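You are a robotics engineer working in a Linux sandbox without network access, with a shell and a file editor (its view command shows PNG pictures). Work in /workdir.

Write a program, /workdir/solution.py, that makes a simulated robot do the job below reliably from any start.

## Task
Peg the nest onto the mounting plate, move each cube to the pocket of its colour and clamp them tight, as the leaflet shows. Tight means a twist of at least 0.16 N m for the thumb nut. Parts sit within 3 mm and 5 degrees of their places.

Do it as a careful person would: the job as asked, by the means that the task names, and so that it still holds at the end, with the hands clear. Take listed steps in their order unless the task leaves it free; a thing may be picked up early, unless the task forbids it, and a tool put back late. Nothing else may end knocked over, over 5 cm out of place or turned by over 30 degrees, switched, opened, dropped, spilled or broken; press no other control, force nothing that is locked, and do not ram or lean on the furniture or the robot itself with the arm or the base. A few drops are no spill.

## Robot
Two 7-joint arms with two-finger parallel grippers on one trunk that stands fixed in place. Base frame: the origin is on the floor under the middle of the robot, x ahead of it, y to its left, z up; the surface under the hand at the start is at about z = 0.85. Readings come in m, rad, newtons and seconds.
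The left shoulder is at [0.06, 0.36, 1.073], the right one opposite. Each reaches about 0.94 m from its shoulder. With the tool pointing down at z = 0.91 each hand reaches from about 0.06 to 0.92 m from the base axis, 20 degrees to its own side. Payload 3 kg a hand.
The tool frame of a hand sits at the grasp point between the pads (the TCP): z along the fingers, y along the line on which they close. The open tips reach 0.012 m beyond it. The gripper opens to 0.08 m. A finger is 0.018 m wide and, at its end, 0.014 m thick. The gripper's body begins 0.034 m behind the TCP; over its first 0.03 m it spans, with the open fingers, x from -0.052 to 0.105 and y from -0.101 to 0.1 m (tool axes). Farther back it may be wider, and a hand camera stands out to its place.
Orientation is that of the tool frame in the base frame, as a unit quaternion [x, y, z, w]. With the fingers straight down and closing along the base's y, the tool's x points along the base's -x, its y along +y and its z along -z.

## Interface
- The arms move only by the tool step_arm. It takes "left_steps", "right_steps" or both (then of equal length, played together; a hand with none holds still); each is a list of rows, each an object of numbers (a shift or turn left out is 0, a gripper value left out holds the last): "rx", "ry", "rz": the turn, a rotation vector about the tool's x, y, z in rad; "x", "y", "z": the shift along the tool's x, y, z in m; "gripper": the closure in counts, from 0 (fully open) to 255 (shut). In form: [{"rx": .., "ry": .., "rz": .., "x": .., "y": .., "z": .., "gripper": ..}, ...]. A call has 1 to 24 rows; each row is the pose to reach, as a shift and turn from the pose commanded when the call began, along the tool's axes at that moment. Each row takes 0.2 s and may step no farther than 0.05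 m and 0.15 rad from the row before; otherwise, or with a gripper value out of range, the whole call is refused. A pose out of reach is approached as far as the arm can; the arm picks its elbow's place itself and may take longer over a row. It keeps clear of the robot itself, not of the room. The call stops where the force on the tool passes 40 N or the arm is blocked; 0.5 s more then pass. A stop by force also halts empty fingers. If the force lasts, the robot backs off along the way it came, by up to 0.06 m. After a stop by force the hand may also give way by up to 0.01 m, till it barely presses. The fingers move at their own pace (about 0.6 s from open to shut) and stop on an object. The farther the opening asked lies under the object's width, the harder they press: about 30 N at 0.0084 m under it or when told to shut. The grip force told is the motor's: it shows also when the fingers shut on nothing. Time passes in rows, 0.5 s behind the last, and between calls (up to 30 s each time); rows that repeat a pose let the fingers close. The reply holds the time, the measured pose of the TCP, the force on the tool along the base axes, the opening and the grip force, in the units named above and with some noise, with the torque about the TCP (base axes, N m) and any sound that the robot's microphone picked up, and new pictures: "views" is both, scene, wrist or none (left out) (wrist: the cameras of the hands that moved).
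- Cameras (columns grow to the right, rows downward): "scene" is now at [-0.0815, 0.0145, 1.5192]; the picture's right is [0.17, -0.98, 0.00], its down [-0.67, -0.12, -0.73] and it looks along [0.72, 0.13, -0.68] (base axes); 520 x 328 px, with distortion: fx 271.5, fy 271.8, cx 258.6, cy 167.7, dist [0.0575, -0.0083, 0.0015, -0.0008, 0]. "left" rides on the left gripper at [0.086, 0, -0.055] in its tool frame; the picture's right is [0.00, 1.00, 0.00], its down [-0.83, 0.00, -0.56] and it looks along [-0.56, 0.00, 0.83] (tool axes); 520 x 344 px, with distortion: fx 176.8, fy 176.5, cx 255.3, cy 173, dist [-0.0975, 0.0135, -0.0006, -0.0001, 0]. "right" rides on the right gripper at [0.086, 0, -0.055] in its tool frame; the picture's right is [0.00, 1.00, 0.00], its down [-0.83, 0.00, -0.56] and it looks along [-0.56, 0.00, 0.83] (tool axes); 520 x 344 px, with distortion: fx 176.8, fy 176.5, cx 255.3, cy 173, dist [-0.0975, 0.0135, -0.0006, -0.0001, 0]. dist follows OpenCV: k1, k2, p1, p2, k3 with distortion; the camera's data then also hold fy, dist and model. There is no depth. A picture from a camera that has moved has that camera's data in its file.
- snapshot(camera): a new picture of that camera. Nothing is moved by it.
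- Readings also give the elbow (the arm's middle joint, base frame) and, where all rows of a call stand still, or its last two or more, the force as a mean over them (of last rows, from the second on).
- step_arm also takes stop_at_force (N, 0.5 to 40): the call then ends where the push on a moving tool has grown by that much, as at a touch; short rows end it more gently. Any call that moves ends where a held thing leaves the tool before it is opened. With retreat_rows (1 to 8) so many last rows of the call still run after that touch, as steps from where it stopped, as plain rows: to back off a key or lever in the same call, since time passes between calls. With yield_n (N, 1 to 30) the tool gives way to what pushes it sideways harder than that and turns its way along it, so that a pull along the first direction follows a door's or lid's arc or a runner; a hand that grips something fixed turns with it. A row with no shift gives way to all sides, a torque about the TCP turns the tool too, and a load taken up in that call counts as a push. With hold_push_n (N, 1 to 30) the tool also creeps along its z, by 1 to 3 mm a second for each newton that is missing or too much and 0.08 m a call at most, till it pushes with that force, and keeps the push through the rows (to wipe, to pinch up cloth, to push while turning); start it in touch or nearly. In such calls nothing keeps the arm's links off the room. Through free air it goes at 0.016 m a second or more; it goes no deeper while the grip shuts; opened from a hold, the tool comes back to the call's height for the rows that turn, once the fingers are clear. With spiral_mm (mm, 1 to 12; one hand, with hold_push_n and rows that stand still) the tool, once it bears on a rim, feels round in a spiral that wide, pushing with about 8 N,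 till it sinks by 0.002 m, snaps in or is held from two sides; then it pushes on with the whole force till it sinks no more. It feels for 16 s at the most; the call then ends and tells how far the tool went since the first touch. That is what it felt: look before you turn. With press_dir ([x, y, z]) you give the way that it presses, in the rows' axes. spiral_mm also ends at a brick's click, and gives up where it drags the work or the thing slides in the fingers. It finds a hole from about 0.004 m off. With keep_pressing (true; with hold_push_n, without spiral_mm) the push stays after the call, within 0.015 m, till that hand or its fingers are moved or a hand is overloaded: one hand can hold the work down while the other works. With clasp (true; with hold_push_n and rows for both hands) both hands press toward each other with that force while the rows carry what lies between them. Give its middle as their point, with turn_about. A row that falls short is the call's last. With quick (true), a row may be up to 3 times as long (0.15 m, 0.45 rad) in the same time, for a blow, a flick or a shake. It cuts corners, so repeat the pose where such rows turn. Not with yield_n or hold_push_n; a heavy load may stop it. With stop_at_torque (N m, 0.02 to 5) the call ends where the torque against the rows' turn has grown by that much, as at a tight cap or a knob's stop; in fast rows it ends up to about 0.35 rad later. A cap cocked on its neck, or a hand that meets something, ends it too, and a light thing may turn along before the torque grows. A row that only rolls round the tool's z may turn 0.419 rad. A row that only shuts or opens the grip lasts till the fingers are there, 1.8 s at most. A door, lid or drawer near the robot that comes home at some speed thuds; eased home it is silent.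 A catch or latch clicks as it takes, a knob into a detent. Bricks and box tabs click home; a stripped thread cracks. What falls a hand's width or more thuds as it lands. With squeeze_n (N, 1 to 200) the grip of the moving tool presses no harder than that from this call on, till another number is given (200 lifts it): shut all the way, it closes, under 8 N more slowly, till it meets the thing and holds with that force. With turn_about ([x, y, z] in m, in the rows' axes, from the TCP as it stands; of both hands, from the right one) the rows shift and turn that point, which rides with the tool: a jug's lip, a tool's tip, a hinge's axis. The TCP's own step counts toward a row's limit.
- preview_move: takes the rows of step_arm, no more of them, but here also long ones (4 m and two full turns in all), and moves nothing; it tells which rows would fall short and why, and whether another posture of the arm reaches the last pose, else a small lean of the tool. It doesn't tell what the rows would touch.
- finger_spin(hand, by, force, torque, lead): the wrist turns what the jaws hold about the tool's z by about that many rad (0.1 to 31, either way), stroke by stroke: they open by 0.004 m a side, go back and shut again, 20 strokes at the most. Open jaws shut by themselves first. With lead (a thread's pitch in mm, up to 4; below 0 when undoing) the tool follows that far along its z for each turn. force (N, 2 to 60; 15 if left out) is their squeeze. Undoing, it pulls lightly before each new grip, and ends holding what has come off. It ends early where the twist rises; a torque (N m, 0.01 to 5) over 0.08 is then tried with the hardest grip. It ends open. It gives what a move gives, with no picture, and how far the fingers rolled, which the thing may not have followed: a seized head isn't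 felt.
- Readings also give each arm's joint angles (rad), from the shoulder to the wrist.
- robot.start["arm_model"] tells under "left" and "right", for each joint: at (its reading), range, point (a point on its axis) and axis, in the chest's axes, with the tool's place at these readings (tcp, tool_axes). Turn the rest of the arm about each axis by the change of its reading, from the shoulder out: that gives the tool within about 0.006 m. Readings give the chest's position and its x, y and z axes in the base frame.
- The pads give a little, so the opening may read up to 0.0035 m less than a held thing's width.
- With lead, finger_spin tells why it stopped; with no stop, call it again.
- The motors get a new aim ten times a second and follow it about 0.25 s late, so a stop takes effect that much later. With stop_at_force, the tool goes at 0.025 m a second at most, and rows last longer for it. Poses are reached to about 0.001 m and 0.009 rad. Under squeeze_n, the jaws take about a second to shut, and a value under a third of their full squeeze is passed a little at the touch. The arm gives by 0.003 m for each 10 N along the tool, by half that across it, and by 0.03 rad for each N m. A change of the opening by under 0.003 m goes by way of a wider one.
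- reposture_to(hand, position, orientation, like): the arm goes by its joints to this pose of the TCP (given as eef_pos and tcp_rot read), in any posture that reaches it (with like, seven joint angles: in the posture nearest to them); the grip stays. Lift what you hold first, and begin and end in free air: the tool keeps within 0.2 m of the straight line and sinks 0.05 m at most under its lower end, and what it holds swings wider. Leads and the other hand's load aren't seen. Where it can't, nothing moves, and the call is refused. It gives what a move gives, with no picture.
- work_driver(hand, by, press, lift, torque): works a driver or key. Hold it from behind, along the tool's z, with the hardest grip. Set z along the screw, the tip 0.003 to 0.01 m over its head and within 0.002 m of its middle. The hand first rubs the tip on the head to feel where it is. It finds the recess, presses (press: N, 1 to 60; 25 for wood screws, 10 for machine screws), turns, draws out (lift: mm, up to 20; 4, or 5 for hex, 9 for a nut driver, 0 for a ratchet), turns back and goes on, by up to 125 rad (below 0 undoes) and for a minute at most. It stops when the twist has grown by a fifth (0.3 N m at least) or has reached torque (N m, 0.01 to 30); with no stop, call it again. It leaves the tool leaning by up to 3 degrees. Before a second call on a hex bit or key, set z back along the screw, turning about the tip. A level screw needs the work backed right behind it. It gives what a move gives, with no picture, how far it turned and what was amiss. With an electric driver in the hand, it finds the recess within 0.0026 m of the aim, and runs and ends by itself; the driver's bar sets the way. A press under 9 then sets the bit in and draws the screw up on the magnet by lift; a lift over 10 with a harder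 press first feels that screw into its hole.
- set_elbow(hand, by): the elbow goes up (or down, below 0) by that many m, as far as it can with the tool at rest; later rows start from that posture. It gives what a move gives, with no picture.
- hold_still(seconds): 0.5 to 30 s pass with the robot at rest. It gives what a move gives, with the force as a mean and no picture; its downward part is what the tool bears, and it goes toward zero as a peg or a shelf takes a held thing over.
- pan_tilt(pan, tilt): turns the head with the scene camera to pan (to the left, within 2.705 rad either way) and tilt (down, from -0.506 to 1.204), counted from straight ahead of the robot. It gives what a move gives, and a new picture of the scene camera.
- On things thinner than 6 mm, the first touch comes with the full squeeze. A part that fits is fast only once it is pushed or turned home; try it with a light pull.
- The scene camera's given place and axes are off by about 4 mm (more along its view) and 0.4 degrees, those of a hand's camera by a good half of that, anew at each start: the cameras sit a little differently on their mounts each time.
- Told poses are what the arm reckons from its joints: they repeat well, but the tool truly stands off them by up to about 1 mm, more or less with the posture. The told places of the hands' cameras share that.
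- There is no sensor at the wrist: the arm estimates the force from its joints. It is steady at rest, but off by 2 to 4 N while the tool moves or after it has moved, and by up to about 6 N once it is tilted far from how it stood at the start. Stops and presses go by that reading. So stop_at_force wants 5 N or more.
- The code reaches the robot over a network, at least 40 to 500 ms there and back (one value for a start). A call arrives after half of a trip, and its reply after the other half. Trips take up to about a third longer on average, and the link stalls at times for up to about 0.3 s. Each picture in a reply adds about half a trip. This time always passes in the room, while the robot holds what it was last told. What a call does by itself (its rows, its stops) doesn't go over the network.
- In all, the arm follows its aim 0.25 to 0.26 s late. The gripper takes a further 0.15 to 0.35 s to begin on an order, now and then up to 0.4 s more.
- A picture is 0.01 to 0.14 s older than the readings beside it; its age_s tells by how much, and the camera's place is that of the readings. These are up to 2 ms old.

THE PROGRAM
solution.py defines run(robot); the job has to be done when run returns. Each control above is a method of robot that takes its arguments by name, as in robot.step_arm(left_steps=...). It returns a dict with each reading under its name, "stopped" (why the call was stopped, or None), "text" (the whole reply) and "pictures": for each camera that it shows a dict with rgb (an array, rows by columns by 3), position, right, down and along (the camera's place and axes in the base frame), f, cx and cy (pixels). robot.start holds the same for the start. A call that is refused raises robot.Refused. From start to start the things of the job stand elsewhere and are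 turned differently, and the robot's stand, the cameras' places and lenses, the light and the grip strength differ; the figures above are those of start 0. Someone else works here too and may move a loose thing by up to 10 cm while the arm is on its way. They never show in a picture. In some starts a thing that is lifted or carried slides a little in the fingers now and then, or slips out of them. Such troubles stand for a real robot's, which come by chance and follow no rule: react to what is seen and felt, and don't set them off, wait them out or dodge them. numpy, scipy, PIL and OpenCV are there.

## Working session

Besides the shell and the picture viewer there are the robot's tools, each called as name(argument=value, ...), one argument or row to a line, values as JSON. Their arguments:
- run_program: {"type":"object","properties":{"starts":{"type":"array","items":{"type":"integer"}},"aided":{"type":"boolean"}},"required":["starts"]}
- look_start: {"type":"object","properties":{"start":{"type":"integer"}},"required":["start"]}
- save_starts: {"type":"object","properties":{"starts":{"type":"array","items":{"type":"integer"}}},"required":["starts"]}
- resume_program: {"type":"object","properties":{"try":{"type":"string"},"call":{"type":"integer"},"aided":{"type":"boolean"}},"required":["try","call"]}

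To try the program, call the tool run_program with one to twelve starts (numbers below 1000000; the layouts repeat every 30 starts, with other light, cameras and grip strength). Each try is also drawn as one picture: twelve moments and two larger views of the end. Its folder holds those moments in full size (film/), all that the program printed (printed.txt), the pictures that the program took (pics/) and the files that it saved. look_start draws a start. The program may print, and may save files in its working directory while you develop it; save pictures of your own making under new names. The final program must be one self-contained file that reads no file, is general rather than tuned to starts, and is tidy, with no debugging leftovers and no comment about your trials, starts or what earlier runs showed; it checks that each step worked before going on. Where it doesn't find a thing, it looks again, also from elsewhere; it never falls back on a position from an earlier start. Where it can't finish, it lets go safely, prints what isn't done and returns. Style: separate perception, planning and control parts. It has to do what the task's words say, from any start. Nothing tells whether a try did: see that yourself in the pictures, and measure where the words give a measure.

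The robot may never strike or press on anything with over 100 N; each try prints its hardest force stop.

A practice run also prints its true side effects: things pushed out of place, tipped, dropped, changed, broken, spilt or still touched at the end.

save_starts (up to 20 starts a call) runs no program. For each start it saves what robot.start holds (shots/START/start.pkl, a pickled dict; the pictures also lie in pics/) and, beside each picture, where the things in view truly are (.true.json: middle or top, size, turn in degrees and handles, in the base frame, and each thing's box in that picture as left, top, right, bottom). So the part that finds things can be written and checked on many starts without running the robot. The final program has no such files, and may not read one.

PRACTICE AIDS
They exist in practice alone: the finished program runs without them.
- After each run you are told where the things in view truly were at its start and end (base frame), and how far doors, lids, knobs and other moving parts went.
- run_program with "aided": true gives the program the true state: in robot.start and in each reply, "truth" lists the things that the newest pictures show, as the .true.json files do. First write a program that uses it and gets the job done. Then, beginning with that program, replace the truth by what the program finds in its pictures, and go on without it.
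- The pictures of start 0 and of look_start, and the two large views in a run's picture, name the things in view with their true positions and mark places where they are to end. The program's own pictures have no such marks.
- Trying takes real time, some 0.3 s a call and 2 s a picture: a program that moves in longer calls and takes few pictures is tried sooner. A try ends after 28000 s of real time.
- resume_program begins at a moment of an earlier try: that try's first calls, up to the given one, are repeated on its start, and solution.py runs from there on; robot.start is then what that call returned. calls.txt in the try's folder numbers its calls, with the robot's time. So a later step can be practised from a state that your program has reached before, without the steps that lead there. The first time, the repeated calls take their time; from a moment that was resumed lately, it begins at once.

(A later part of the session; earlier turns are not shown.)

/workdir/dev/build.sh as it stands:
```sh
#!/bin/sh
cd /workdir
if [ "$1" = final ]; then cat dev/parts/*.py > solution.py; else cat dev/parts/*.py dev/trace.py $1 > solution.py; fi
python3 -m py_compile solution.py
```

```bash
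cd /workdir && cat dev/parts/80_job.py
```

```text
# --------------------------------------------------------------------------
# The job
# --------------------------------------------------------------------------

TRIES = 20
TIGHT_NM = 0.16
# The tool's places for a view of the table: ahead of the robot, and out to the arm's own side.
POSTS = ((0.45, 0.48), (0.62, 0.22), (0.45, 0.1), (0.68, 0.45), (0.35, 0.3))


class Trouble(Exception):
    """A step failed in a way that calls for a fresh look and another try."""


@dataclass
class Load:
    """A thing in a hand."""
    hand: Hand
    thing: Thing
    held: np.ndarray    # its pose in the tool's frame
    seat: Seat          # None if it is only to be moved aside
    chances: int        # how often it may still be tried at its seat with this grasp

    @property
    def pose(self):
        return self.hand.pose @ self.held

    @property
    def hold(self):
        return inverse(self.held)

    @property
    def plumb(self):
        """Whether the thing stands upright under a tool that points about straight down."""
        return self.held[2, 2] < -math.cos(MOST_FITTING_LEAN)


class Job:
    def __init__(self, robot):
        self.robot, self.scene = robot, Scene()
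        self.hands = {arm: Hand(robot, arm) for arm in ARMS}
        self.load = None
        self.tight = False

    # Moving about

    def travel(self, hand, goal, gap=None):
        """Go to a pose once the other hand has made room."""
        for other in self.hands.values():
            if other is not hand and flat_distance(other.pose, other.arm.post(*POSTS[0])) > 0.05:
                self.park(other)
        self.go(hand, goal, gap)

    def go(self, hand, goal, gap=None):
        """Go to a pose over everything that is in the way."""
        carried = placed(self.load.thing.part.hull, self.load.held) if self.load and self.load.hand is hand else []
        poses = route(hand.arm, hand.aim, goal, max(hand.gap, gap or 0), carried, self.scene.hulls(), self.scene.backdrop)
        if poses is None:
            raise Trouble("there is no free way for the %s hand" % hand.side)
        if not hand.glide(poses, None if gap is None else closure(gap)):
            raise Trouble("the %s hand did not arrive (%s)" % (hand.side, hand.reply["stopped"] or "out of reach"))

    def park(self, hand):
        self.go(hand, hand.arm.post(*POSTS[0]))

    # Looking

    def view_from(self, arm, tool, gap=FULL_GAP):
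        self.travel(self.hands[arm], tool, gap)
        return self.hands[arm].look()

    def survey(self):
        """Find the plate and whatever else shows from above."""
        scene, views = self.scene, []
        for post in POSTS:
            views = [self.view_from(arm, arm.post(*post)) for arm in ARMS] + views
            if len(views) > 2 and any(scene.search(scene.plate, view) for view in views):
                break
        else:
            raise Trouble("the mounting plate is not to be seen")
        for thing in [scene.tray] + scene.parts:
            side = 1 if thing in scene.cubes else 0
            any(scene.search(thing, view) for view in views[side::2] + views[1 - side::2])
        return True

    def calibrate(self, arm):
        """Set a hand's camera right by views of the plate; the first hand also places the plate."""
        plate, hand, views, poses = self.scene.plate, self.hands[arm], [], []
        for yaw, pitch in ((-1.2, 0), (0, 0), (0, 0.3), (1.0, 0), (2.3, 0)):
            tool = viewpoint(arm, plate.pose[:3, 3], -arm.sign * yaw, 0.19, self.scene.obstacles(), pitch)
            if tool is not None:
                view = self.view_from(arm, tool)
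                if matches := find(PLATE, view, around(plate.pose, 0.12), others=self.scene.screens(plate)):
                    views.append(view)
                    poses.append(max(matches, key=lambda match: match.quality).pose)
        if len(views) < 2:
            raise Trouble("the %s camera does not make out the mounting plate" % hand.side)
        correction, seen = calibrate(views, poses)
        if not any(other.correction.any() for other in self.hands.values()):
            plate.put(seen)
        hand.adjust(correction, plate.pose[:3, 3] - seen[:3, 3])
        return True

    def hunt(self, thing):
        """Look for a thing round where it was last, and then all over the table."""
        scene, near = self.scene, []
        if thing.pose is not None:
            near = lookouts(ARMS, upright(*thing.pose[:2, 3], TABLE_Z), 0.3, scene.obstacles())[:3]
        for arm, tool in near + [(arm, arm.post(*post)) for post in POSTS for arm in ARMS]:
            if scene.search_widely(thing, self.view_from(arm, tool)):
                return
        thing.not_at.clear()
        raise Trouble("the %s is not to be seen" % thing.part.name)

    def approach(self, thing, grasp):
        """Look at a thing from the side and then from over its grasp, and measure it."""
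        scene, planned, views = self.scene, thing.pose, []
        hover = backed_off(planned @ grasp.hold, VIEW_CENTRE)
        aside = [tool for _, tool in lookouts([grasp.arm], planned, 0.2, scene.obstacles())
                 if 0.8 < abs(wrap(yaw_of(tool @ TOOL_DOWN) - yaw_of(hover @ TOOL_DOWN))) < 2.2]
        for tool in aside[:1] + [hover]:
            view = self.view_from(grasp.arm, tool, grasp.opening)
            views.append(view)
            scene.follow_up(view)
            if flat_distance(thing.pose, planned) > 0.02:
                raise Trouble("the %s is not where it was" % thing.part.name)
        if not (scene.measure(thing, views) or scene.measure(thing, views[-1:])):
            thing.lose()
            raise Trouble("the %s is not where it was" % thing.part.name)

    def check_load(self):
        """See how the thing lies in the fingers now."""
        load, hand = self.load, self.load.hand
        view = hand.look()
        match = fit_from(SLIDES, load.thing.part, load.pose, [view], IN_HAND, GOOD_FIT, reach=6.0,
                         axes=hand.pose[:3, :3], lit=False)
        if match.quality < CONFIRMED:
            raise Trouble("the %s does not lie in the fingers as it should" % load.thing.part.name)
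        load.held = inverse(hand.pose) @ match.pose
        return view

    # Choosing

    def plan(self, thing, seat, arms=ARMS, without=None):
        """A grasp that brings a thing to its seat or nearer to it; without a seat, out of the way."""
        obstacles = self.scene.obstacles(thing, without)
        fits = seat and thing.part is seat.part
        grasp = plan_fitting(arms, thing.part, thing.pose, seat.pose, seat.hover, obstacles) if fits else None
        return grasp or plan_relay(arms, thing.part, thing.pose, self.spots(thing, seat, obstacles), obstacles)

    def spots(self, thing, seat, obstacles):
        plate = self.scene.plate.pose
        return free_spots(thing.part, thing.pose, plate, seat.pose if seat else plate, obstacles)

    def choose(self, seat):
        """The thing to take next, its grasp and its seat: one for this seat, or else one that is in its way."""
        loose, strays = [thing for thing in self.scene.loose if thing.known], self.scene.strays()
        for stray in strays:
            if not seat.wants(stray) and (grasp := self.plan(stray, None)):
                return stray, grasp, None
        things = list(filter(seat.wants, strays)) or list(filter(seat.wants, loose))
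        options = [(thing, grasp, seat) for thing in things if (grasp := self.plan(thing, seat))]
        if options:
            return min(options, key=lambda option: option[1].cost)
        for thing, other in itertools.product(things, loose):
            if (other is not thing and flat_distance(thing.pose, other.pose) < 0.25
                    and self.plan(thing, seat, without=other) and (grasp := self.plan(other, None))):
                return other, grasp, None
        for thing in things:
            thing.known = False
        raise Trouble("there is no way to take the %s" % seat.part.name)

    # Handling

    def reach_for(self, thing, grasp):
        """Bring the open fingers down round a thing that was just measured."""
        hand, tool = self.hands[grasp.arm], thing.pose @ grasp.hold
        self.travel(hand, backed_off(tool, VIEW_CENTRE), grasp.opening)
        if hand.glide_to(backed_off(tool, 0.045)) and hand.feel(tool, settle=SETTLE_ROWS):
            return
        if np.linalg.norm((hand.pose - tool)[:3, 3]) > 0.004:
            hand.glide_to(backed_off(tool, VIEW_CENTRE))
            raise Trouble("the fingers met something beside the %s" % thing.part.name)
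        hand.glide_to(raised(hand.aim, 0.002))

    def pick(self, thing, grasp, seat):
        hand, width = self.hands[grasp.arm], GRIPS[thing.part].width
        self.reach_for(thing, grasp)
        hand.shut()
        if not hand.holds(width):
            hand.open(grasp.opening)
            hand.glide_to(backed_off(hand.aim, VIEW_CENTRE))
            raise Trouble("the fingers missed the %s" % thing.part.name)
        held, square = inverse(hand.pose) @ thing.pose @ grasp.hold @ grasp.held, hand.gap < width + 0.0015
        self.load = Load(hand, thing, held, seat, 2 if seat and square else 0)
        thing.known, thing.not_at = False, []

    def let_go(self, gap):
        load, self.load = self.load, None
        load.thing.put(levelled(load.pose))
        load.hand.open(gap)
        load.hand.glide_to(raised(load.hand.aim, VIEW_CENTRE))

    def deliver(self):
        """Fit the thing in the hand if its grasp allows that, else set it down for a better one."""
        load, seat = self.load, self.load.seat
        load.chances -= 1
        if load.chances >= 0 and load.plumb and load.thing.part is UPTURNED_NUT:
            self.hand_over()
        elif load.chances >= 0 and (goal := self.landing(alike(seat.part, seat.pose))) is not None:
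            self.insert(goal)
        else:
            self.set_down()

    def landing(self, goals):
        load, seat = self.load, self.load.seat
        if load.plumb and load.thing.part is seat.part:
            return best_landing(load.hand.arm, seat.part, load.hold, goals, seat.hover, self.scene.obstacles())
        return None

    def hand_over(self):
        """Turn the upturned nut over by passing it to the other hand, face to face."""
        load, grip = self.load, GRIPS[NUT]
        giver, taker = sorted(self.hands.values(), key=lambda hand: hand is not load.hand)
        ways = {hand: hand.arm.meeting(hand is giver) for hand in (giver, taker)}
        self.go(giver, ways[giver][0])
        self.go(taker, ways[taker][0], grip.openings[0])
        try:
            if not all(hand.tip_to(pose) for hand, pose in ((taker, ways[taker][1]), (giver, ways[giver][2]))):
                raise Trouble("the hands did not come to face each other")
            self.check_load()
            nut = load.pose @ UPTURNED
            tool = frame(transform(nut, UP * grip.heights[0]), ways[taker][2][:3, :3])
            taker.tip_to(backed_off(tool, 0.04))
            if not taker.follow(straight(taker.aim, tool, 0.004), SETTLE_ROWS, stop_at_force=TOUCH_N):
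                raise Trouble("the hands met before the nut was between the fingers")
            taker.shut()
            if not taker.holds(grip.width):
                raise Trouble("the other hand missed the nut")
            giver.open(grip.openings[0])
            load.thing.part = NUT
            self.load = Load(taker, load.thing, inverse(upright(z=grip.heights[0]) @ TOOL_DOWN), load.seat, 2)
        finally:
            for hand in sorted(ways, key=lambda hand: hand is self.load.hand):
                if hand is not self.load.hand:
                    hand.open(grip.openings[0])
                hand.tip_to(ways[hand][1], 0.015)
                hand.tip_to(ways[hand][0])

    def set_down(self):
        load, hand, part = self.load, self.load.hand, self.load.thing.part
        obstacles = self.scene.obstacles()
        spots = self.spots(load.thing, load.seat, obstacles)
        goal = resting_place(hand.arm, part, load.pose, load.hold, spots, obstacles)
        if goal is None:
            raise Trouble("there is no room to set the %s down" % part.name)
        self.travel(hand, raised(goal, 0.03) @ load.hold)
        with contextlib.suppress(Trouble):
            self.check_load()
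        if hand.feel(raised(goal, 0.008) @ load.hold):
            hand.feel(raised(goal, -0.006) @ load.hold, 0.0015)
        self.require_load()
        self.let_go(GRIPS[part].openings[0])

    def insert(self, goal):
        load, hand, seat = self.load, self.load.hand, self.load.seat
        place = inverse(seat.pose) @ goal
        self.travel(hand, raised(goal, seat.hover) @ load.hold)
        view = self.check_load()
        self.scene.line_up(seat.base, view, placed(seat.part.solids, load.pose))
        goal = self.landing([seat.pose @ place])
        if goal is None:
            raise Trouble("the %s has shifted in the fingers" % seat.part.name)
        tool = goal @ load.hold
        if hand.glide_to(raised(tool, seat.depth + 0.005), 0.012):
            hand.feel(raised(tool, -0.003), 0.0015)
        self.require_load()
        if hand.pose[2, 3] - tool[2, 3] > 0.004:
            hand.feel_for_hole()
            self.require_load()
        if hand.pose[2, 3] - tool[2, 3] > 0.004:
            hand.glide_to(raised(hand.aim, tool[2, 3] + seat.hover - hand.aim[2, 3]), 0.01)
            raise Trouble("the %s does not go in" % seat.part.name)
        self.let_go(GRIPS[seat.part].width + 0.006)
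        match = fit(seat.part, goal, [hand.look()], SEATED_POSE, others=self.scene.screens(load.thing))
        load.thing.pose, load.thing.known = match.pose, match.quality >= CONFIRMED

    def require_load(self):
        if not self.load.hand.holds(GRIPS[self.load.thing.part].width):
            raise Trouble("the %s has slipped out of the fingers" % self.load.thing.part.name)

    def recover(self):
        """After trouble: note a thing that has left the fingers, and rise clear of it."""
        if self.load:
            hand, thing = self.load.hand, self.load.thing
            hand.wait()
            if not hand.holds(GRIPS[thing.part].width):
                thing.pose, self.load = self.load.pose, None
                hand.glide_to(raised(hand.aim, 0.06))

    def keep_trying(self, step, *arguments):
        """Repeat a step till it tells that it is done."""
        for _ in range(TRIES):
            try:
                if step(*arguments):
                    return
            except (Trouble, self.robot.Refused) as trouble:
                print("Trying again:", trouble)
                self.recover()
        raise Trouble("too many tries")

    # The steps

    def fetch(self, seat):
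        """Bring a seat's part one move nearer to it; whether it is there."""
        scene = self.scene
        if self.load is None:
            for thing in scene.loose:
                if not thing.known and seat.wants(thing):
                    self.hunt(thing)
            thing, grasp, goal = self.choose(seat)
            self.approach(thing, grasp)
            if scene.fill(seat):
                return True
            grasp = self.plan(thing, goal, [grasp.arm])
            if grasp is None:
                return False
            self.pick(thing, grasp, goal)
        self.deliver()
        return scene.fill(seat)

    def tighten(self):
        """Spin the nut down and try its twist; whether it is tight on the clamp."""
        scene, nut = self.scene, self.scene.nut
        nut.put(levelled(nut.pose))
        grasp = min((grasp for arm in ARMS for grasp in grasps(arm, NUT, nut.pose, scene.obstacles(nut))),
                    key=lambda grasp: grasp.cost)
        hand = self.hands[grasp.arm]
        self.approach(nut, grasp)
        nut.put(levelled(nut.pose))
        self.reach_for(nut, grasp)
        start = hand.aim
        any(hand.spin() for _ in range(4))
        hand.glide_to(frame(hand.aim[:3, 3], start[:3, :3]) @ upright(yaw=-1.0))
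        twist = hand.wring()
        hand.open(grasp.opening)
        hand.glide_to(raised(hand.aim, VIEW_CENTRE))
        home = scene.clamp.pose[2, 3] + HUB_HEIGHT
        nut.put(raised(nut.pose, home - nut.pose[2, 3]))
        self.approach(nut, grasp)
        print("The nut bears a twist of %.2f N m and stands %.1f mm over the clamp." % (twist, 1000 * (nut.pose[2, 3] - home)))
        self.tight = twist > TIGHT_NM and nut.pose[2, 3] - home < 0.003
        return self.tight

    def finish(self):
        """Leave the hands empty and clear, and tell what is not done."""
        if self.load:
            with contextlib.suppress(Trouble):
                self.set_down()
        if self.load:
            self.load.hand.feel(raised(self.load.hand.aim, TABLE_Z - self.load.pose[2, 3]))
            self.let_go(GRIPS[self.load.thing.part].openings[0])
        for hand in self.hands.values():
            with contextlib.suppress(Trouble):
                self.park(hand)
        undone = ["the %s is not in place" % seat.part.name for seat in self.scene.seats if seat.thing is None]
        undone += [] if self.tight else ["the thumb nut is not tight"]
        print("Not done: %s." % "; ".join(undone) if undone else "The fixture is built and clamped tight.")

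    def run(self):
        try:
            self.keep_trying(self.survey)
            for arm in reversed(ARMS):
                self.keep_trying(self.calibrate, arm)
            for seat in self.scene.seats:
                self.keep_trying(self.fetch, seat)
            self.keep_trying(self.tighten)
        except Trouble as trouble:
            print("Giving up:", trouble)
        finally:
            self.finish()


def run(robot):
    Job(robot).run()
```

```bash
cd /workdir && cat dev/trace.py dev/x_drop.py dev/lg.py dev/t_lib.py dev/crop.py dev/ed.py dev/t_nut.py; ls runs dev
```

```text
# ---- development tracing ----
import pickle as _pk, time as _time, traceback as _tb
np.set_printoptions(precision=4, suppress=True, linewidth=200)
_log = open('log.txt', 'w', buffering=1)
def L(*a): print(*a, file=_log)
def _p(T): return '(%.4f %.4f %.4f y%.1f t%.1f)' % (*T[:3, 3], math.degrees(yaw_of(T)), math.degrees(tilt_of(T)))
_N = [0]; _truth = [[]]
_NAMES = {'cube nest': NEST, 'cross clamp': CLAMP, 'thumb nut': NUT, 'blue cube': CUBES['blue'], 'red cube': CUBES['red'], 'white cube': CUBES['white'], 'nest kit tray': TRAY}
class _Robot:
    def __init__(s, r): s._r = r; s.start = r.start; s.Refused = r.Refused; s.last = r.start
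    def __getattr__(s, name):
        def call(**k):
            _N[0] += 1
            short = {a: (b if not a.endswith('_steps') else '%d rows, last %s' % (len(b), {c: round(v, 4) for c, v in b[-1].items() if abs(v) > 5e-5}) + (' g%s' % b[0]['gripper'] if 'gripper' in b[0] else '')) for a, b in k.items()}
            try: r = getattr(s._r, name)(**k)
            except s.Refused as e:
                L('#%d' % _N[0], name, short, 'REFUSED', e); raise
            side = k.get('hand') or k.get('camera') or ('left' if 'left_steps' in k else 'right')
            L('#%d' % _N[0], name, short)
            if name == 'snapshot':
                _truth[0] = r.get('truth') or []
                _pk.dump(dict(pic=r['pictures'][side], truth=_truth[0], last={a: b for a, b in s.last.items() if a != 'pictures'}), open('%03d.pkl' % _N[0], 'wb'))
            elif name == 'preview_move': L('     ', r['text'])
            else:
                s.last = r
                extra = [l for l in r['text'].split('\n') if not l.startswith(('left', 'right', 'chest', 'head', 'time_s', 'truth')) and l.strip()]
                L('      t%.1f' % r['time_s'], np.array(r[side + '_eef_pos']), 'F', r[side + '_force'], 'T', r[side + '_torque'], 'gap', r[side + '_finger_gap'], r[side + '_grasp_force'], ' | '.join(extra)[:600])
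            return r
        return call
def _vs_truth(m):
    ts = [t for t in _truth[0] if _NAMES.get(t['name']) in stances(m.part)]
    if not ts: return ''
    mid = {NEST: 0.0425, CLAMP: 0.01, NUT: 0.008, UPTURNED_NUT: 0.008, TRAY: 0.007}.get(m.part, 0.025)
    c = transform(m.pose, [0, 0, mid] if m.part is not NUT_ON_RIM else [-0.0026, 0, 0.0135]); t = min(ts, key=lambda t: np.linalg.norm(c - t['centre']))
    return 'err %s dyaw %.1f truetilt %s' % (((c - t['centre']) * 1000).round(1), math.degrees(wrap(yaw_of(m.pose) - math.radians(t['yaw'] + 90), m.part.period)), t['tilt'])
_fit, _fit_from, _find, _quiet = fit, fit_from, find, [0]
def _show(m, guess, views, freedom, tag=''):
    if not _quiet[0]: L('   fit', m.part.name + {UPTURNED_NUT: '/UP', NUT_ON_RIM: '/RIM'}.get(m.part, ''), _p(m.pose), 'd', ((m.pose - guess)[:3, 3] * 1000).round(1), 'q %.2f/%.2f n%d' % (m.support, m.colour, m.count), {id(IN_HAND): 'inhand', id(IN_PLACE): 'inplace', id(SEATED_POSE): 'seated', id(ANY_POSE): 'any', id(NUT_POSE): 'any'}.get(id(freedom), ''), tag, 'v%d' % len(views), _vs_truth(m))
def fit(part, guess, views, freedom, *a, **k):
    m = _fit(part, guess, views, freedom, *a, **k); _show(m, guess, views, freedom); return m
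def fit_from(starts, part, guess, views, freedom, *a, **k):
    _quiet[0] += 1; m = _fit_from(starts, part, guess, views, freedom, *a, **k); _quiet[0] -= 1
    _show(m, guess, views, freedom, 'multi'); return m
def find(part, view, *a, **k):
    _quiet[0] += 1; ms = _find(part, view, *a, **k); _quiet[0] -= 1
    for m in ms: _show(m, m.pose, [view], None, 'found')
    if not ms: L('   nofind', part.name)
    return ms
_pick = Job.pick
def _pk2(self, thing, grasp, seat):
    L('PICK', thing.part.name + {UPTURNED_NUT: '/UP', NUT_ON_RIM: '/RIM'}.get(thing.part, ''), _p(thing.pose), grasp.arm.side, 'lean %.2f settle %s open %.3f cost %.1f' % (tilt_of(grasp.hold @ TOOL_DOWN), turn_vector((grasp.hold @ grasp.held)[:3, :3]).round(2), grasp.opening, grasp.cost), grasp.hold[:3, 3]); return _pick(self, thing, grasp, seat)
Job.pick = _pk2
_lg = Job.let_go
def _lg2(self, gap):
    l = self.load
    L('LETGO', l.thing.part.name, _p(l.pose), 'vs seat', ((l.pose - l.seat.pose)[:3, 3] * 1000).round(1) if l.seat else None); return _lg(self, gap)
Job.let_go = _lg2
_cal = calibrate
def calibrate(views, poses):
    r = _cal(views, poses); L('   calib', len(views), r[0], _p(r[1])); return r
_follow = Hand.follow
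def _f(self, *a, **k):
    r = _follow(self, *a, **k); d = self.pose[:3, 3] - self.aim[:3, 3]
    L('         off', (d * 1000).round(1), np.degrees(turn_vector(self.pose[:3, :3] @ self.aim[:3, :3].T)).round(2)); return r
Hand.follow = _f
_print = print
def print(*a, **k):
    if 'file' in k or not a[0].startswith('Trying'): _print(*a, **k)
    if 'file' not in k: _print('PRINT #%d' % _N[0], *a, file=_log)
_run = run
def run(robot):
    try: _run(_Robot(robot))
    except Exception:
        L(_tb.format_exc()); _print(_tb.format_exc()[-600:])

# ---- injected drops ----
import random as _rnd
_DROPS = dict(DROPS_HERE)
_go = Job.go
def _go2(self, hand, goal, gap=None):
    load = self.load
    name = load.thing.part.name.split()[-1] if load and load.hand is hand else None
    if not hasattr(self, '_rnd'): self._rnd = _rnd.Random(int(abs(self.robot.start['left_eef_pos'][0] + self.robot.start['right_eef_pos'][1]) * 1e5) + SEED_HERE)
    if _DROPS.get(name, 0) > 0 and load.thing.part is not UPTURNED_NUT and not getattr(load, '_went', False):
        poses = route(hand.arm, hand.aim, goal, hand.gap, placed(load.thing.part.hull, load.held), self.scene.hulls(), self.scene.backdrop)
        if poses:
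            _DROPS[name] -= 1
            poses = poses[:24]; k = self._rnd.randrange(2, max(3, min(len(poses) - 1, 12)))
            poses = poses[:k + 4]; k = min(k, len(poses) - 1)
            rows = rows_to(hand.aim, poses); rows[k]['gripper'] = closure(hand.gap + 0.008)
            hand.reply = self.robot.step_arm(**{hand.side + '_steps': rows}); hand.aim = hand.pose
            hand.wait(); hand.shut()
            L('DROP', name, 'row', k, poses[k][:3, 3])
            raise Trouble('injected drop of the ' + name)
    if load: load._went = True
    return _go(self, hand, goal, gap)
Job.go = _go2
import sys,re
# usage: lg.py rundir from to : compact log between call numbers
f,a,b=sys.argv[1],int(sys.argv[2]),int(sys.argv[3])
n=0;run=[];out=[]
def flush():
    global run
    if len(run)>3:
        best=max(run,key=lambda l:float(re.search(r' q (\S+)/',l).group(1)))
        out.append(run[0]); out.append(f'   ...{len(run)} fits, best:'+best[6:])
    else: out.extend(run)
    run=[]
cur=''
for l in open(f'runs/{f}/log.txt'):
    l=l.rstrip()
    m=re.match(r'#(\d+) (\S+) (.*)',l)
    if m: n=int(m.group(1))
    if not a<=n<=b: continue
    if l.startswith('   fit'):
        l=re.sub(r'\s+',' ',l); l='   '+l.strip().replace('truetilt','tt')
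        if run and run[-1].split('(')[0]!=l.split('(')[0]: flush()
        run.append(l); continue
    flush()
    if m:
        s=m.group(3); r=re.search(r'(\d+) rows',s); g=re.search(r' g(\d+)',s)
        out.append(f"#{n} {m.group(2)[:4]} {'L' if 'left' in s else 'R'}"+(f" {r.group(1)}r" if r else '')+(f" g{g.group(1)}" if g else '')+(' feel' if 'stop_at' in s else '')+(' spiral' if 'spiral' in s else '')+(' REFUSED'+s.split('REFUSED')[1] if 'REFUSED' in s else ''))
    elif l.startswith('      t'):
        l=re.sub(r'\s+',' ',l); l=re.sub(r' T \[\S+ \S+ (\S+)\]',r' Tz \1',l).replace(',','')
        l=re.sub(r'stops so far: \d+ the hardest at \d+ N( \|)?','',l).replace('the force on the tool changed by as much as was asked','TOUCH')
        out[-1]+=l[:170]
    elif l.startswith('         off'): pass
    else: out.append(l[:200])
flush()
print('\n'.join(out))
import glob,pickle,time,sys,os
_src=''.join(open(f).read() for f in sorted(glob.glob('/workdir/dev/parts/*.py')))
open('/workdir/tmp/_parts.py','w').write(_src)
sys.path.insert(0,'/workdir/tmp')
from _parts import *
import _parts as M
np.set_printoptions(precision=2, suppress=True, linewidth=170)
def loadv(f,corr=np.zeros(6)):
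    d=pickle.load(open(f,'rb'));p=d['pic'];L=d['last'];hand=[]
    for h in('left','right'):
        T=frame(L[h+'_eef_pos'],Rotation.from_quat(L[h+'_tcp_rot']).as_matrix())
        if np.linalg.norm(T[:3,3]-p['position'])<0.12:
            hand=placed(finger_solids(L[h+'_finger_gap'])+HAND_BODY[:1],T); tool=T
    v=View(p,corr,np.zeros(3),hand); v.truth=d['truth']; v.last=L
    if hand: v.tool=tool
    return v
def draw(view,matches,sc=3,crop=True,others=()):
    im=cv2.resize((np.clip(view.image[...,::-1]*0.6,0,1)**0.85*255).astype(np.uint8),None,fx=sc,fy=sc,interpolation=cv2.INTER_CUBIC)
    allp=[]
    for m in matches:
        s=observe(view,m.part,m.pose,1.5,others)
        if not len(s[0]): continue
        e=edge_errors(view,m.pose,s); px=view.project(transform(m.pose,s[0])); allp.append(px)
        for p,w,er in zip(px,s[3],e):
            q=((p+0.5)*sc-0.5)*16
            cv2.circle(im,(int(q[0]),int(q[1])),20,(0,255,0) if w>0.5 and abs(er)<0.7 else (255,0,255),-1,cv2.LINE_AA,4)
    if crop and allp:
        a=np.vstack(allp);c=(a.min(0)+a.max(0))/2*sc;h=int(crop)//2 if crop is not True else 150
        im=cv2.getRectSubPix(im,(2*h,2*h),(float(c[0]),float(c[1])))
    return im
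def sheet(ims,cols,out='/workdir/tmp/a.png'):
    H=max(i.shape[0] for i in ims);W=max(i.shape[1] for i in ims)
    ims=[cv2.copyMakeBorder(i,0,H-i.shape[0],0,W-i.shape[1],0) for i in ims]
    while len(ims)%cols: ims.append(np.zeros_like(ims[0]))
    cv2.imwrite(out,np.vstack([np.hstack(ims[i:i+cols]) for i in range(0,len(ims),cols)]))
def label(im,t): cv2.putText(im,t,(3,14),0,0.45,(0,255,255),1,cv2.LINE_AA); return im
NAMES={'cube nest':NEST,'cross clamp':CLAMP,'thumb nut':NUT,'blue cube':CUBES['blue'],'red cube':CUBES['red'],'white cube':CUBES['white']}
def truepose(t):
    part=NAMES[t['name']]
    dz={NEST:0.0505-0.008,CLAMP:0.01,NUT:0.008}.get(part,0.025)
    return upright(t['centre'][0],t['centre'][1],t['centre'][2]-dz,math.radians(t['yaw']+(90 if part is NEST else 0)))
def err(m,t):
    T=truepose(t); mid={NEST:0.0425,CLAMP:0.01,NUT:0.008}.get(m.part,0.025)
    return np.r_[(transform(m.pose,[0,0,mid])-t['centre'])*1000,math.degrees(wrap(yaw_of(m.pose)-yaw_of(T),m.part.period)) if m.part is not NUT else 0,math.degrees(tilt_of(m.pose))-t['tilt']]
"""crop.py name half RUN:n,n,n RUN:n ..."""
import pickle,cv2,sys,numpy as np
name,h=sys.argv[1],int(sys.argv[2]); ims=[]
for a in sys.argv[3:]:
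    run,ns=a.split(':')
    for n in ns.split(','):
        r=pickle.load(open(f'/workdir/runs/{run}/{int(n):03d}.pkl','rb'))
        ts=[t for t in r['truth'] if name in t['name']]; p=r['pic']; im=np.asarray(p['rgb'])
        if ts:
            R=np.column_stack([p['right'],p['down'],p['along']]); l=(np.array(ts[0]['centre'])-p['position'])@R
            x=l[:2]/l[2]; r2=x@x; x=x*(1+p['dist'][0]*r2+p['dist'][1]*r2*r2)
            u,v=int(x[0]*p['f']+p['cx']),int(x[1]*p['f']+p['cy']); u=min(max(u,0),519); v=min(max(v,0),343)
            im=cv2.copyMakeBorder(im,h,h,h,h,0)[v:v+2*h,u:u+2*h]
        im=np.ascontiguousarray(cv2.resize(im,(240,240),interpolation=cv2.INTER_CUBIC)[...,::-1])
        cv2.putText(im,f"{run[-3:]}:{n} t{ts[0]['tilt'] if ts else '-'}",(3,14),0,0.45,(0,255,255),1,cv2.LINE_AA); ims.append(im)
while len(ims)%6: ims.append(np.zeros_like(ims[0]))
cv2.imwrite('/workdir/tmp/a.png',np.vstack([np.hstack(ims[i:i+6]) for i in range(0,len(ims),6)]))
def sub(f,a,b,n=1):
    f='/workdir/dev/parts/'+[x for x in __import__('os').listdir('/workdir/dev/parts') if x.startswith(f)][0]
    s=open(f).read(); assert s.count(a)>=1,(f,a)
    assert n==0 or s.count(a)==1,('many',f,a)
    open(f,'w').write(s.replace(a,b))
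import sys; sys.path.insert(0,'/workdir/dev')
from t_lib import *
import re
from multiprocessing import Pool
def cases(d):
    L=open(d+'/log.txt').read().split('\n'); corr={}; snaps=[]; out=[]
    for l in L:
        m=re.match(r"#(\d+) snapshot \{'camera': '(\w+)'",l)
        if m: snaps.append((int(m.group(1)),m.group(2)))
        if l.startswith('   calib'): corr[snaps[-1][1]]=np.array([float(x) for x in re.search(r'\[(.*?)\]',l).group(1).split()])
        if l.startswith('   fit thumb nut') and 'any multi v2' in l or l.startswith('   fit thumb nut') and 'any v2' in l:
            p=[float(x) for x in re.search(r'\((\S+) (\S+) (\S+) y',l).groups()]
            out.append((d,[s[0] for s in snaps[-2:]],corr[snaps[-1][1]],p))
    return out
def one(c):
    d,ns,corr,p=c
    vs=[loadv(f'{d}/{n:03d}.pkl',corr) for n in ns]
    t=[t for t in vs[-1].truth if t['name']=='thumb nut']
    t0=time.time(); r=[]
    for part in NUTS:
        m=fit_freely([part],upright(*p),vs); r.append(m)
    best=int(np.argmax([m.quality for m in r])); tt=t[0]['tilt'] if t else -1
    want=0 if tt<60 else 1 if tt>120 else 2
    return '%s %s tt%3d z%.3f '%(d[5:],ns[-1],tt,t[0]['centre'][2] if t else 0)+' | '.join('%.2f*%.2f z%.4f t%2.0f'%(m.support,m.colour,m.pose[2,3],math.degrees(tilt_of(m.pose))) for m in r)+' margin %.2f %.1fs'%(r[want].quality-max(m.quality for i,m in enumerate(r) if i!=want),time.time()-t0)+(' WRONG' if best!=want else '')
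if __name__=='__main__':
    cs=[c for d in sys.argv[1:] for c in cases(d)]
    with Pool(os.cpu_count()) as P:
        for s in P.imap(one,cs): print(s)
dev:
ba.py
ba2.py
build.sh
crop.py
e1.py
e2.py
e3.py
e4.py
e5.py
ed.py
fk.py
geo.py
lg.py
lib0.py
mkresume.py
mo.py
parts
show.py
t_lib.py
t_nut.py
t_plan.py
t_survey.py
t_two.py
tl.py
trace.py
tw.py
tw2.py
x1.py
x2.py
x_drop.py
x_res.py

runs:
002_start1
004_start5
005_start3
006_start2
007_start30
007_start36
007_start37
007_start38
007_start43
007_start45
007_start49
007_start52
007_start53
007_start54
007_start55
007_start57
008_start12
009_start18
010_start18
011_start18
012_start18
013_start18
014_start18
015_start18
016_start18
017_start18
018_start31
018_start48
019_start48
020_start61
020_start64
020_start66
020_start67
020_start70
020_start74
020_start79
020_start82
020_start83
020_start86
021_start83
022_start83
023_start61
024_start83
025_start64
026_start66
027_start83
028_start102
028_start105
028_start106
028_start107
028_start110
028_start112
028_start114
028_start116
028_start117
028_start118
028_start93
028_start95
029_start118
030_start120
030_start122
030_start128
030_start129
030_start131
030_start133
030_start138
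030_start141
030_start145
030_start149
```

```bash
cd /workdir && cp -r dev/parts tmp/parts_v4 && sh dev/build.sh final && python3 dev/crop.py nut 40 030_start149:204,206 030_start131:200,202,204,206 && python3 dev/lg.py 030_start149 196 215 | cut -c1-190; nproc
```

```text
2Traceback (most recent call last):
  File "/workdir/dev/crop.py", line 7, in <module>
    r=pickle.load(open(f'/workdir/runs/{run}/{int(n):03d}.pkl','rb'))
                  ~~~~^^^^^^^^^^^^^^^^^^^^^^^^^^^^^^^^^^^^^^^^^^^^^^
FileNotFoundError: [Errno 2] No such file or directory: '/workdir/runs/030_start131/206.pkl'
```

View /workdir/tmp/a.png

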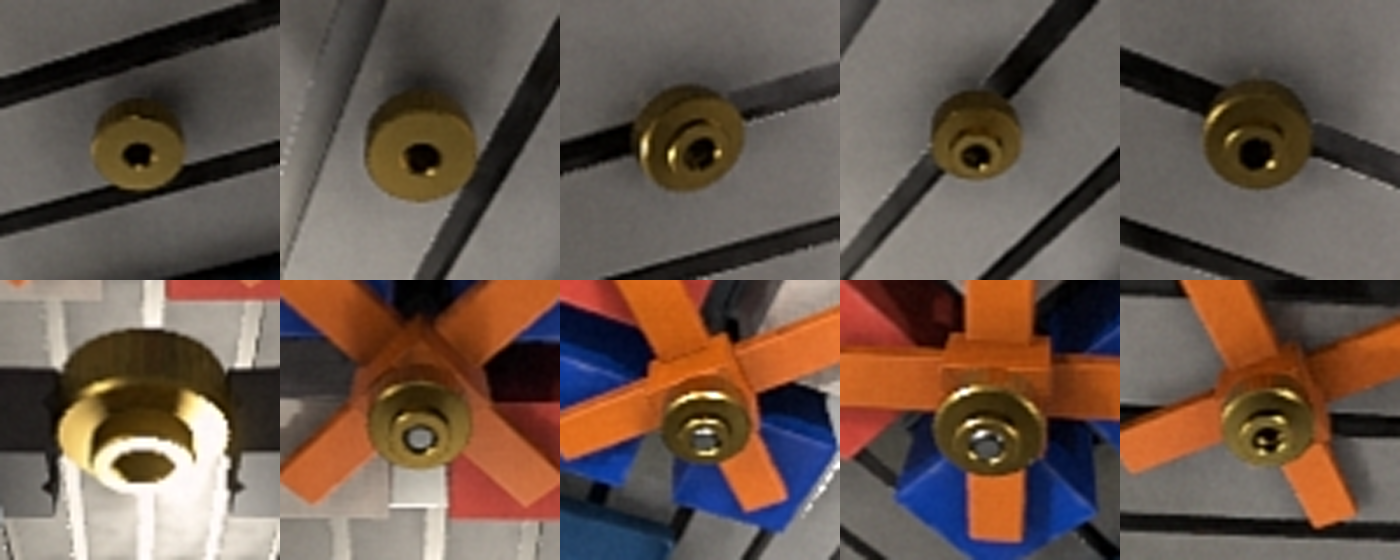

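run_program(
  starts=[200,201],
)

```text
start 200: the program ran to its end; ended at 588 s after 214 calls; force stops 0; side effects: none; picture: runs/031_start200/film.png
truly, at the start (base frame, m): cube nest middle [0.611, 0.209, 0.906], turned 102.0 degrees; blue cube middle [0.983, -0.315, 0.875], turned -89.0 degrees; white cube middle [0.815, -0.283, 0.875], turned -12.0 degrees; red cube middle [0.647, -0.283, 0.875], turned -75.0 degrees; blue cube middle [0.542, -0.316, 0.875], turned -97.0 degrees; cross clamp middle [0.675, 0.415, 0.864], turned -48.0 degrees; thumb nut middle [0.456, 0.389, 0.858], turned 128.0 degrees; nest kit tray middle [0.66, 0.36, 0.857], turned -90.0 degrees
truly, at the end (base frame, m): cube nest middle [0.615, 0.049, 0.907], turned -90.0 degrees; blue cube middle [0.58, 0.085, 0.896], turned -90.0 degrees; white cube middle [0.58, 0.015, 0.896], turned 0.0 degrees; red cube middle [0.649, 0.014, 0.896], turned -1.0 degrees; blue cube middle [0.65, 0.084, 0.896], turned -91.0 degrees; cross clamp middle [0.614, 0.049, 0.931], turned -46.0 degrees; thumb nut middle [0.615, 0.049, 0.949], turned 114.0 degrees; nest kit tray middle [0.66, 0.36, 0.857], turned -90.0 degrees
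truly, parts that move: feeder power switch turns from -12 (shut) to 12 (open) degrees: -12 at the start, -12 to -12 on the way, -12 at the end
The nut bears a twist of 0.38 N m and stands 0.6 mm over the clamp.
The fixture is built and clamped tight.

start 201: the program ran to its end; ended at 553 s after 194 calls; force stops 0; side effects: none; picture: runs/031_start201/film.png
truly, at the start (base frame, m): cube nest middle [0.59, 0.161, 0.906], turned 10.0 degrees; blue cube middle [0.783, -0.214, 0.875], turned 94.0 degrees; white cube middle [0.658, -0.349, 0.875], turned -35.0 degrees; red cube middle [0.638, -0.461, 0.875], turned 118.0 degrees; blue cube middle [0.838, -0.289, 0.875], turned 67.0 degrees; cross clamp middle [0.675, 0.365, 0.864], turned -48.0 degrees; thumb nut middle [0.641, 0.523, 0.858], turned 65.0 degrees; nest kit tray middle [0.66, 0.31, 0.857], turned -90.0 degrees; cube fixture leaflet middle [0.92, 0.09, 0.983], turned -90.0 degrees; feeder power switch middle [0.97, 0.359, 0.964], turned to -12.0 degrees (shut -12.0, open 12.0)
truly, at the end (base frame, m): cube nest middle [0.615, -0.001, 0.907], turned -90.0 degrees; blue cube middle [0.651, 0.033, 0.896], turned 89.0 degrees; white cube middle [0.58, -0.036, 0.896], turned -1.0 degrees; red cube middle [0.65, -0.037, 0.896], turned 179.0 degrees; blue cube middle [0.581, 0.034, 0.896], turned 89.0 degrees; cross clamp middle [0.615, -0.001, 0.931], turned -46.0 degrees; thumb nut middle [0.615, -0.001, 0.949], turned 87.0 degrees; nest kit tray middle [0.66, 0.31, 0.857], turned -90.0 degrees
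truly, parts that move: feeder power switch turns from -12 (shut) to 12 (open) degrees: -12 at the start, -12 to -12 on the way, -12 at the end
The nut bears a twist of 0.59 N m and stands 0.2 mm over the clamp.
The fixture is built and clamped tight.
```

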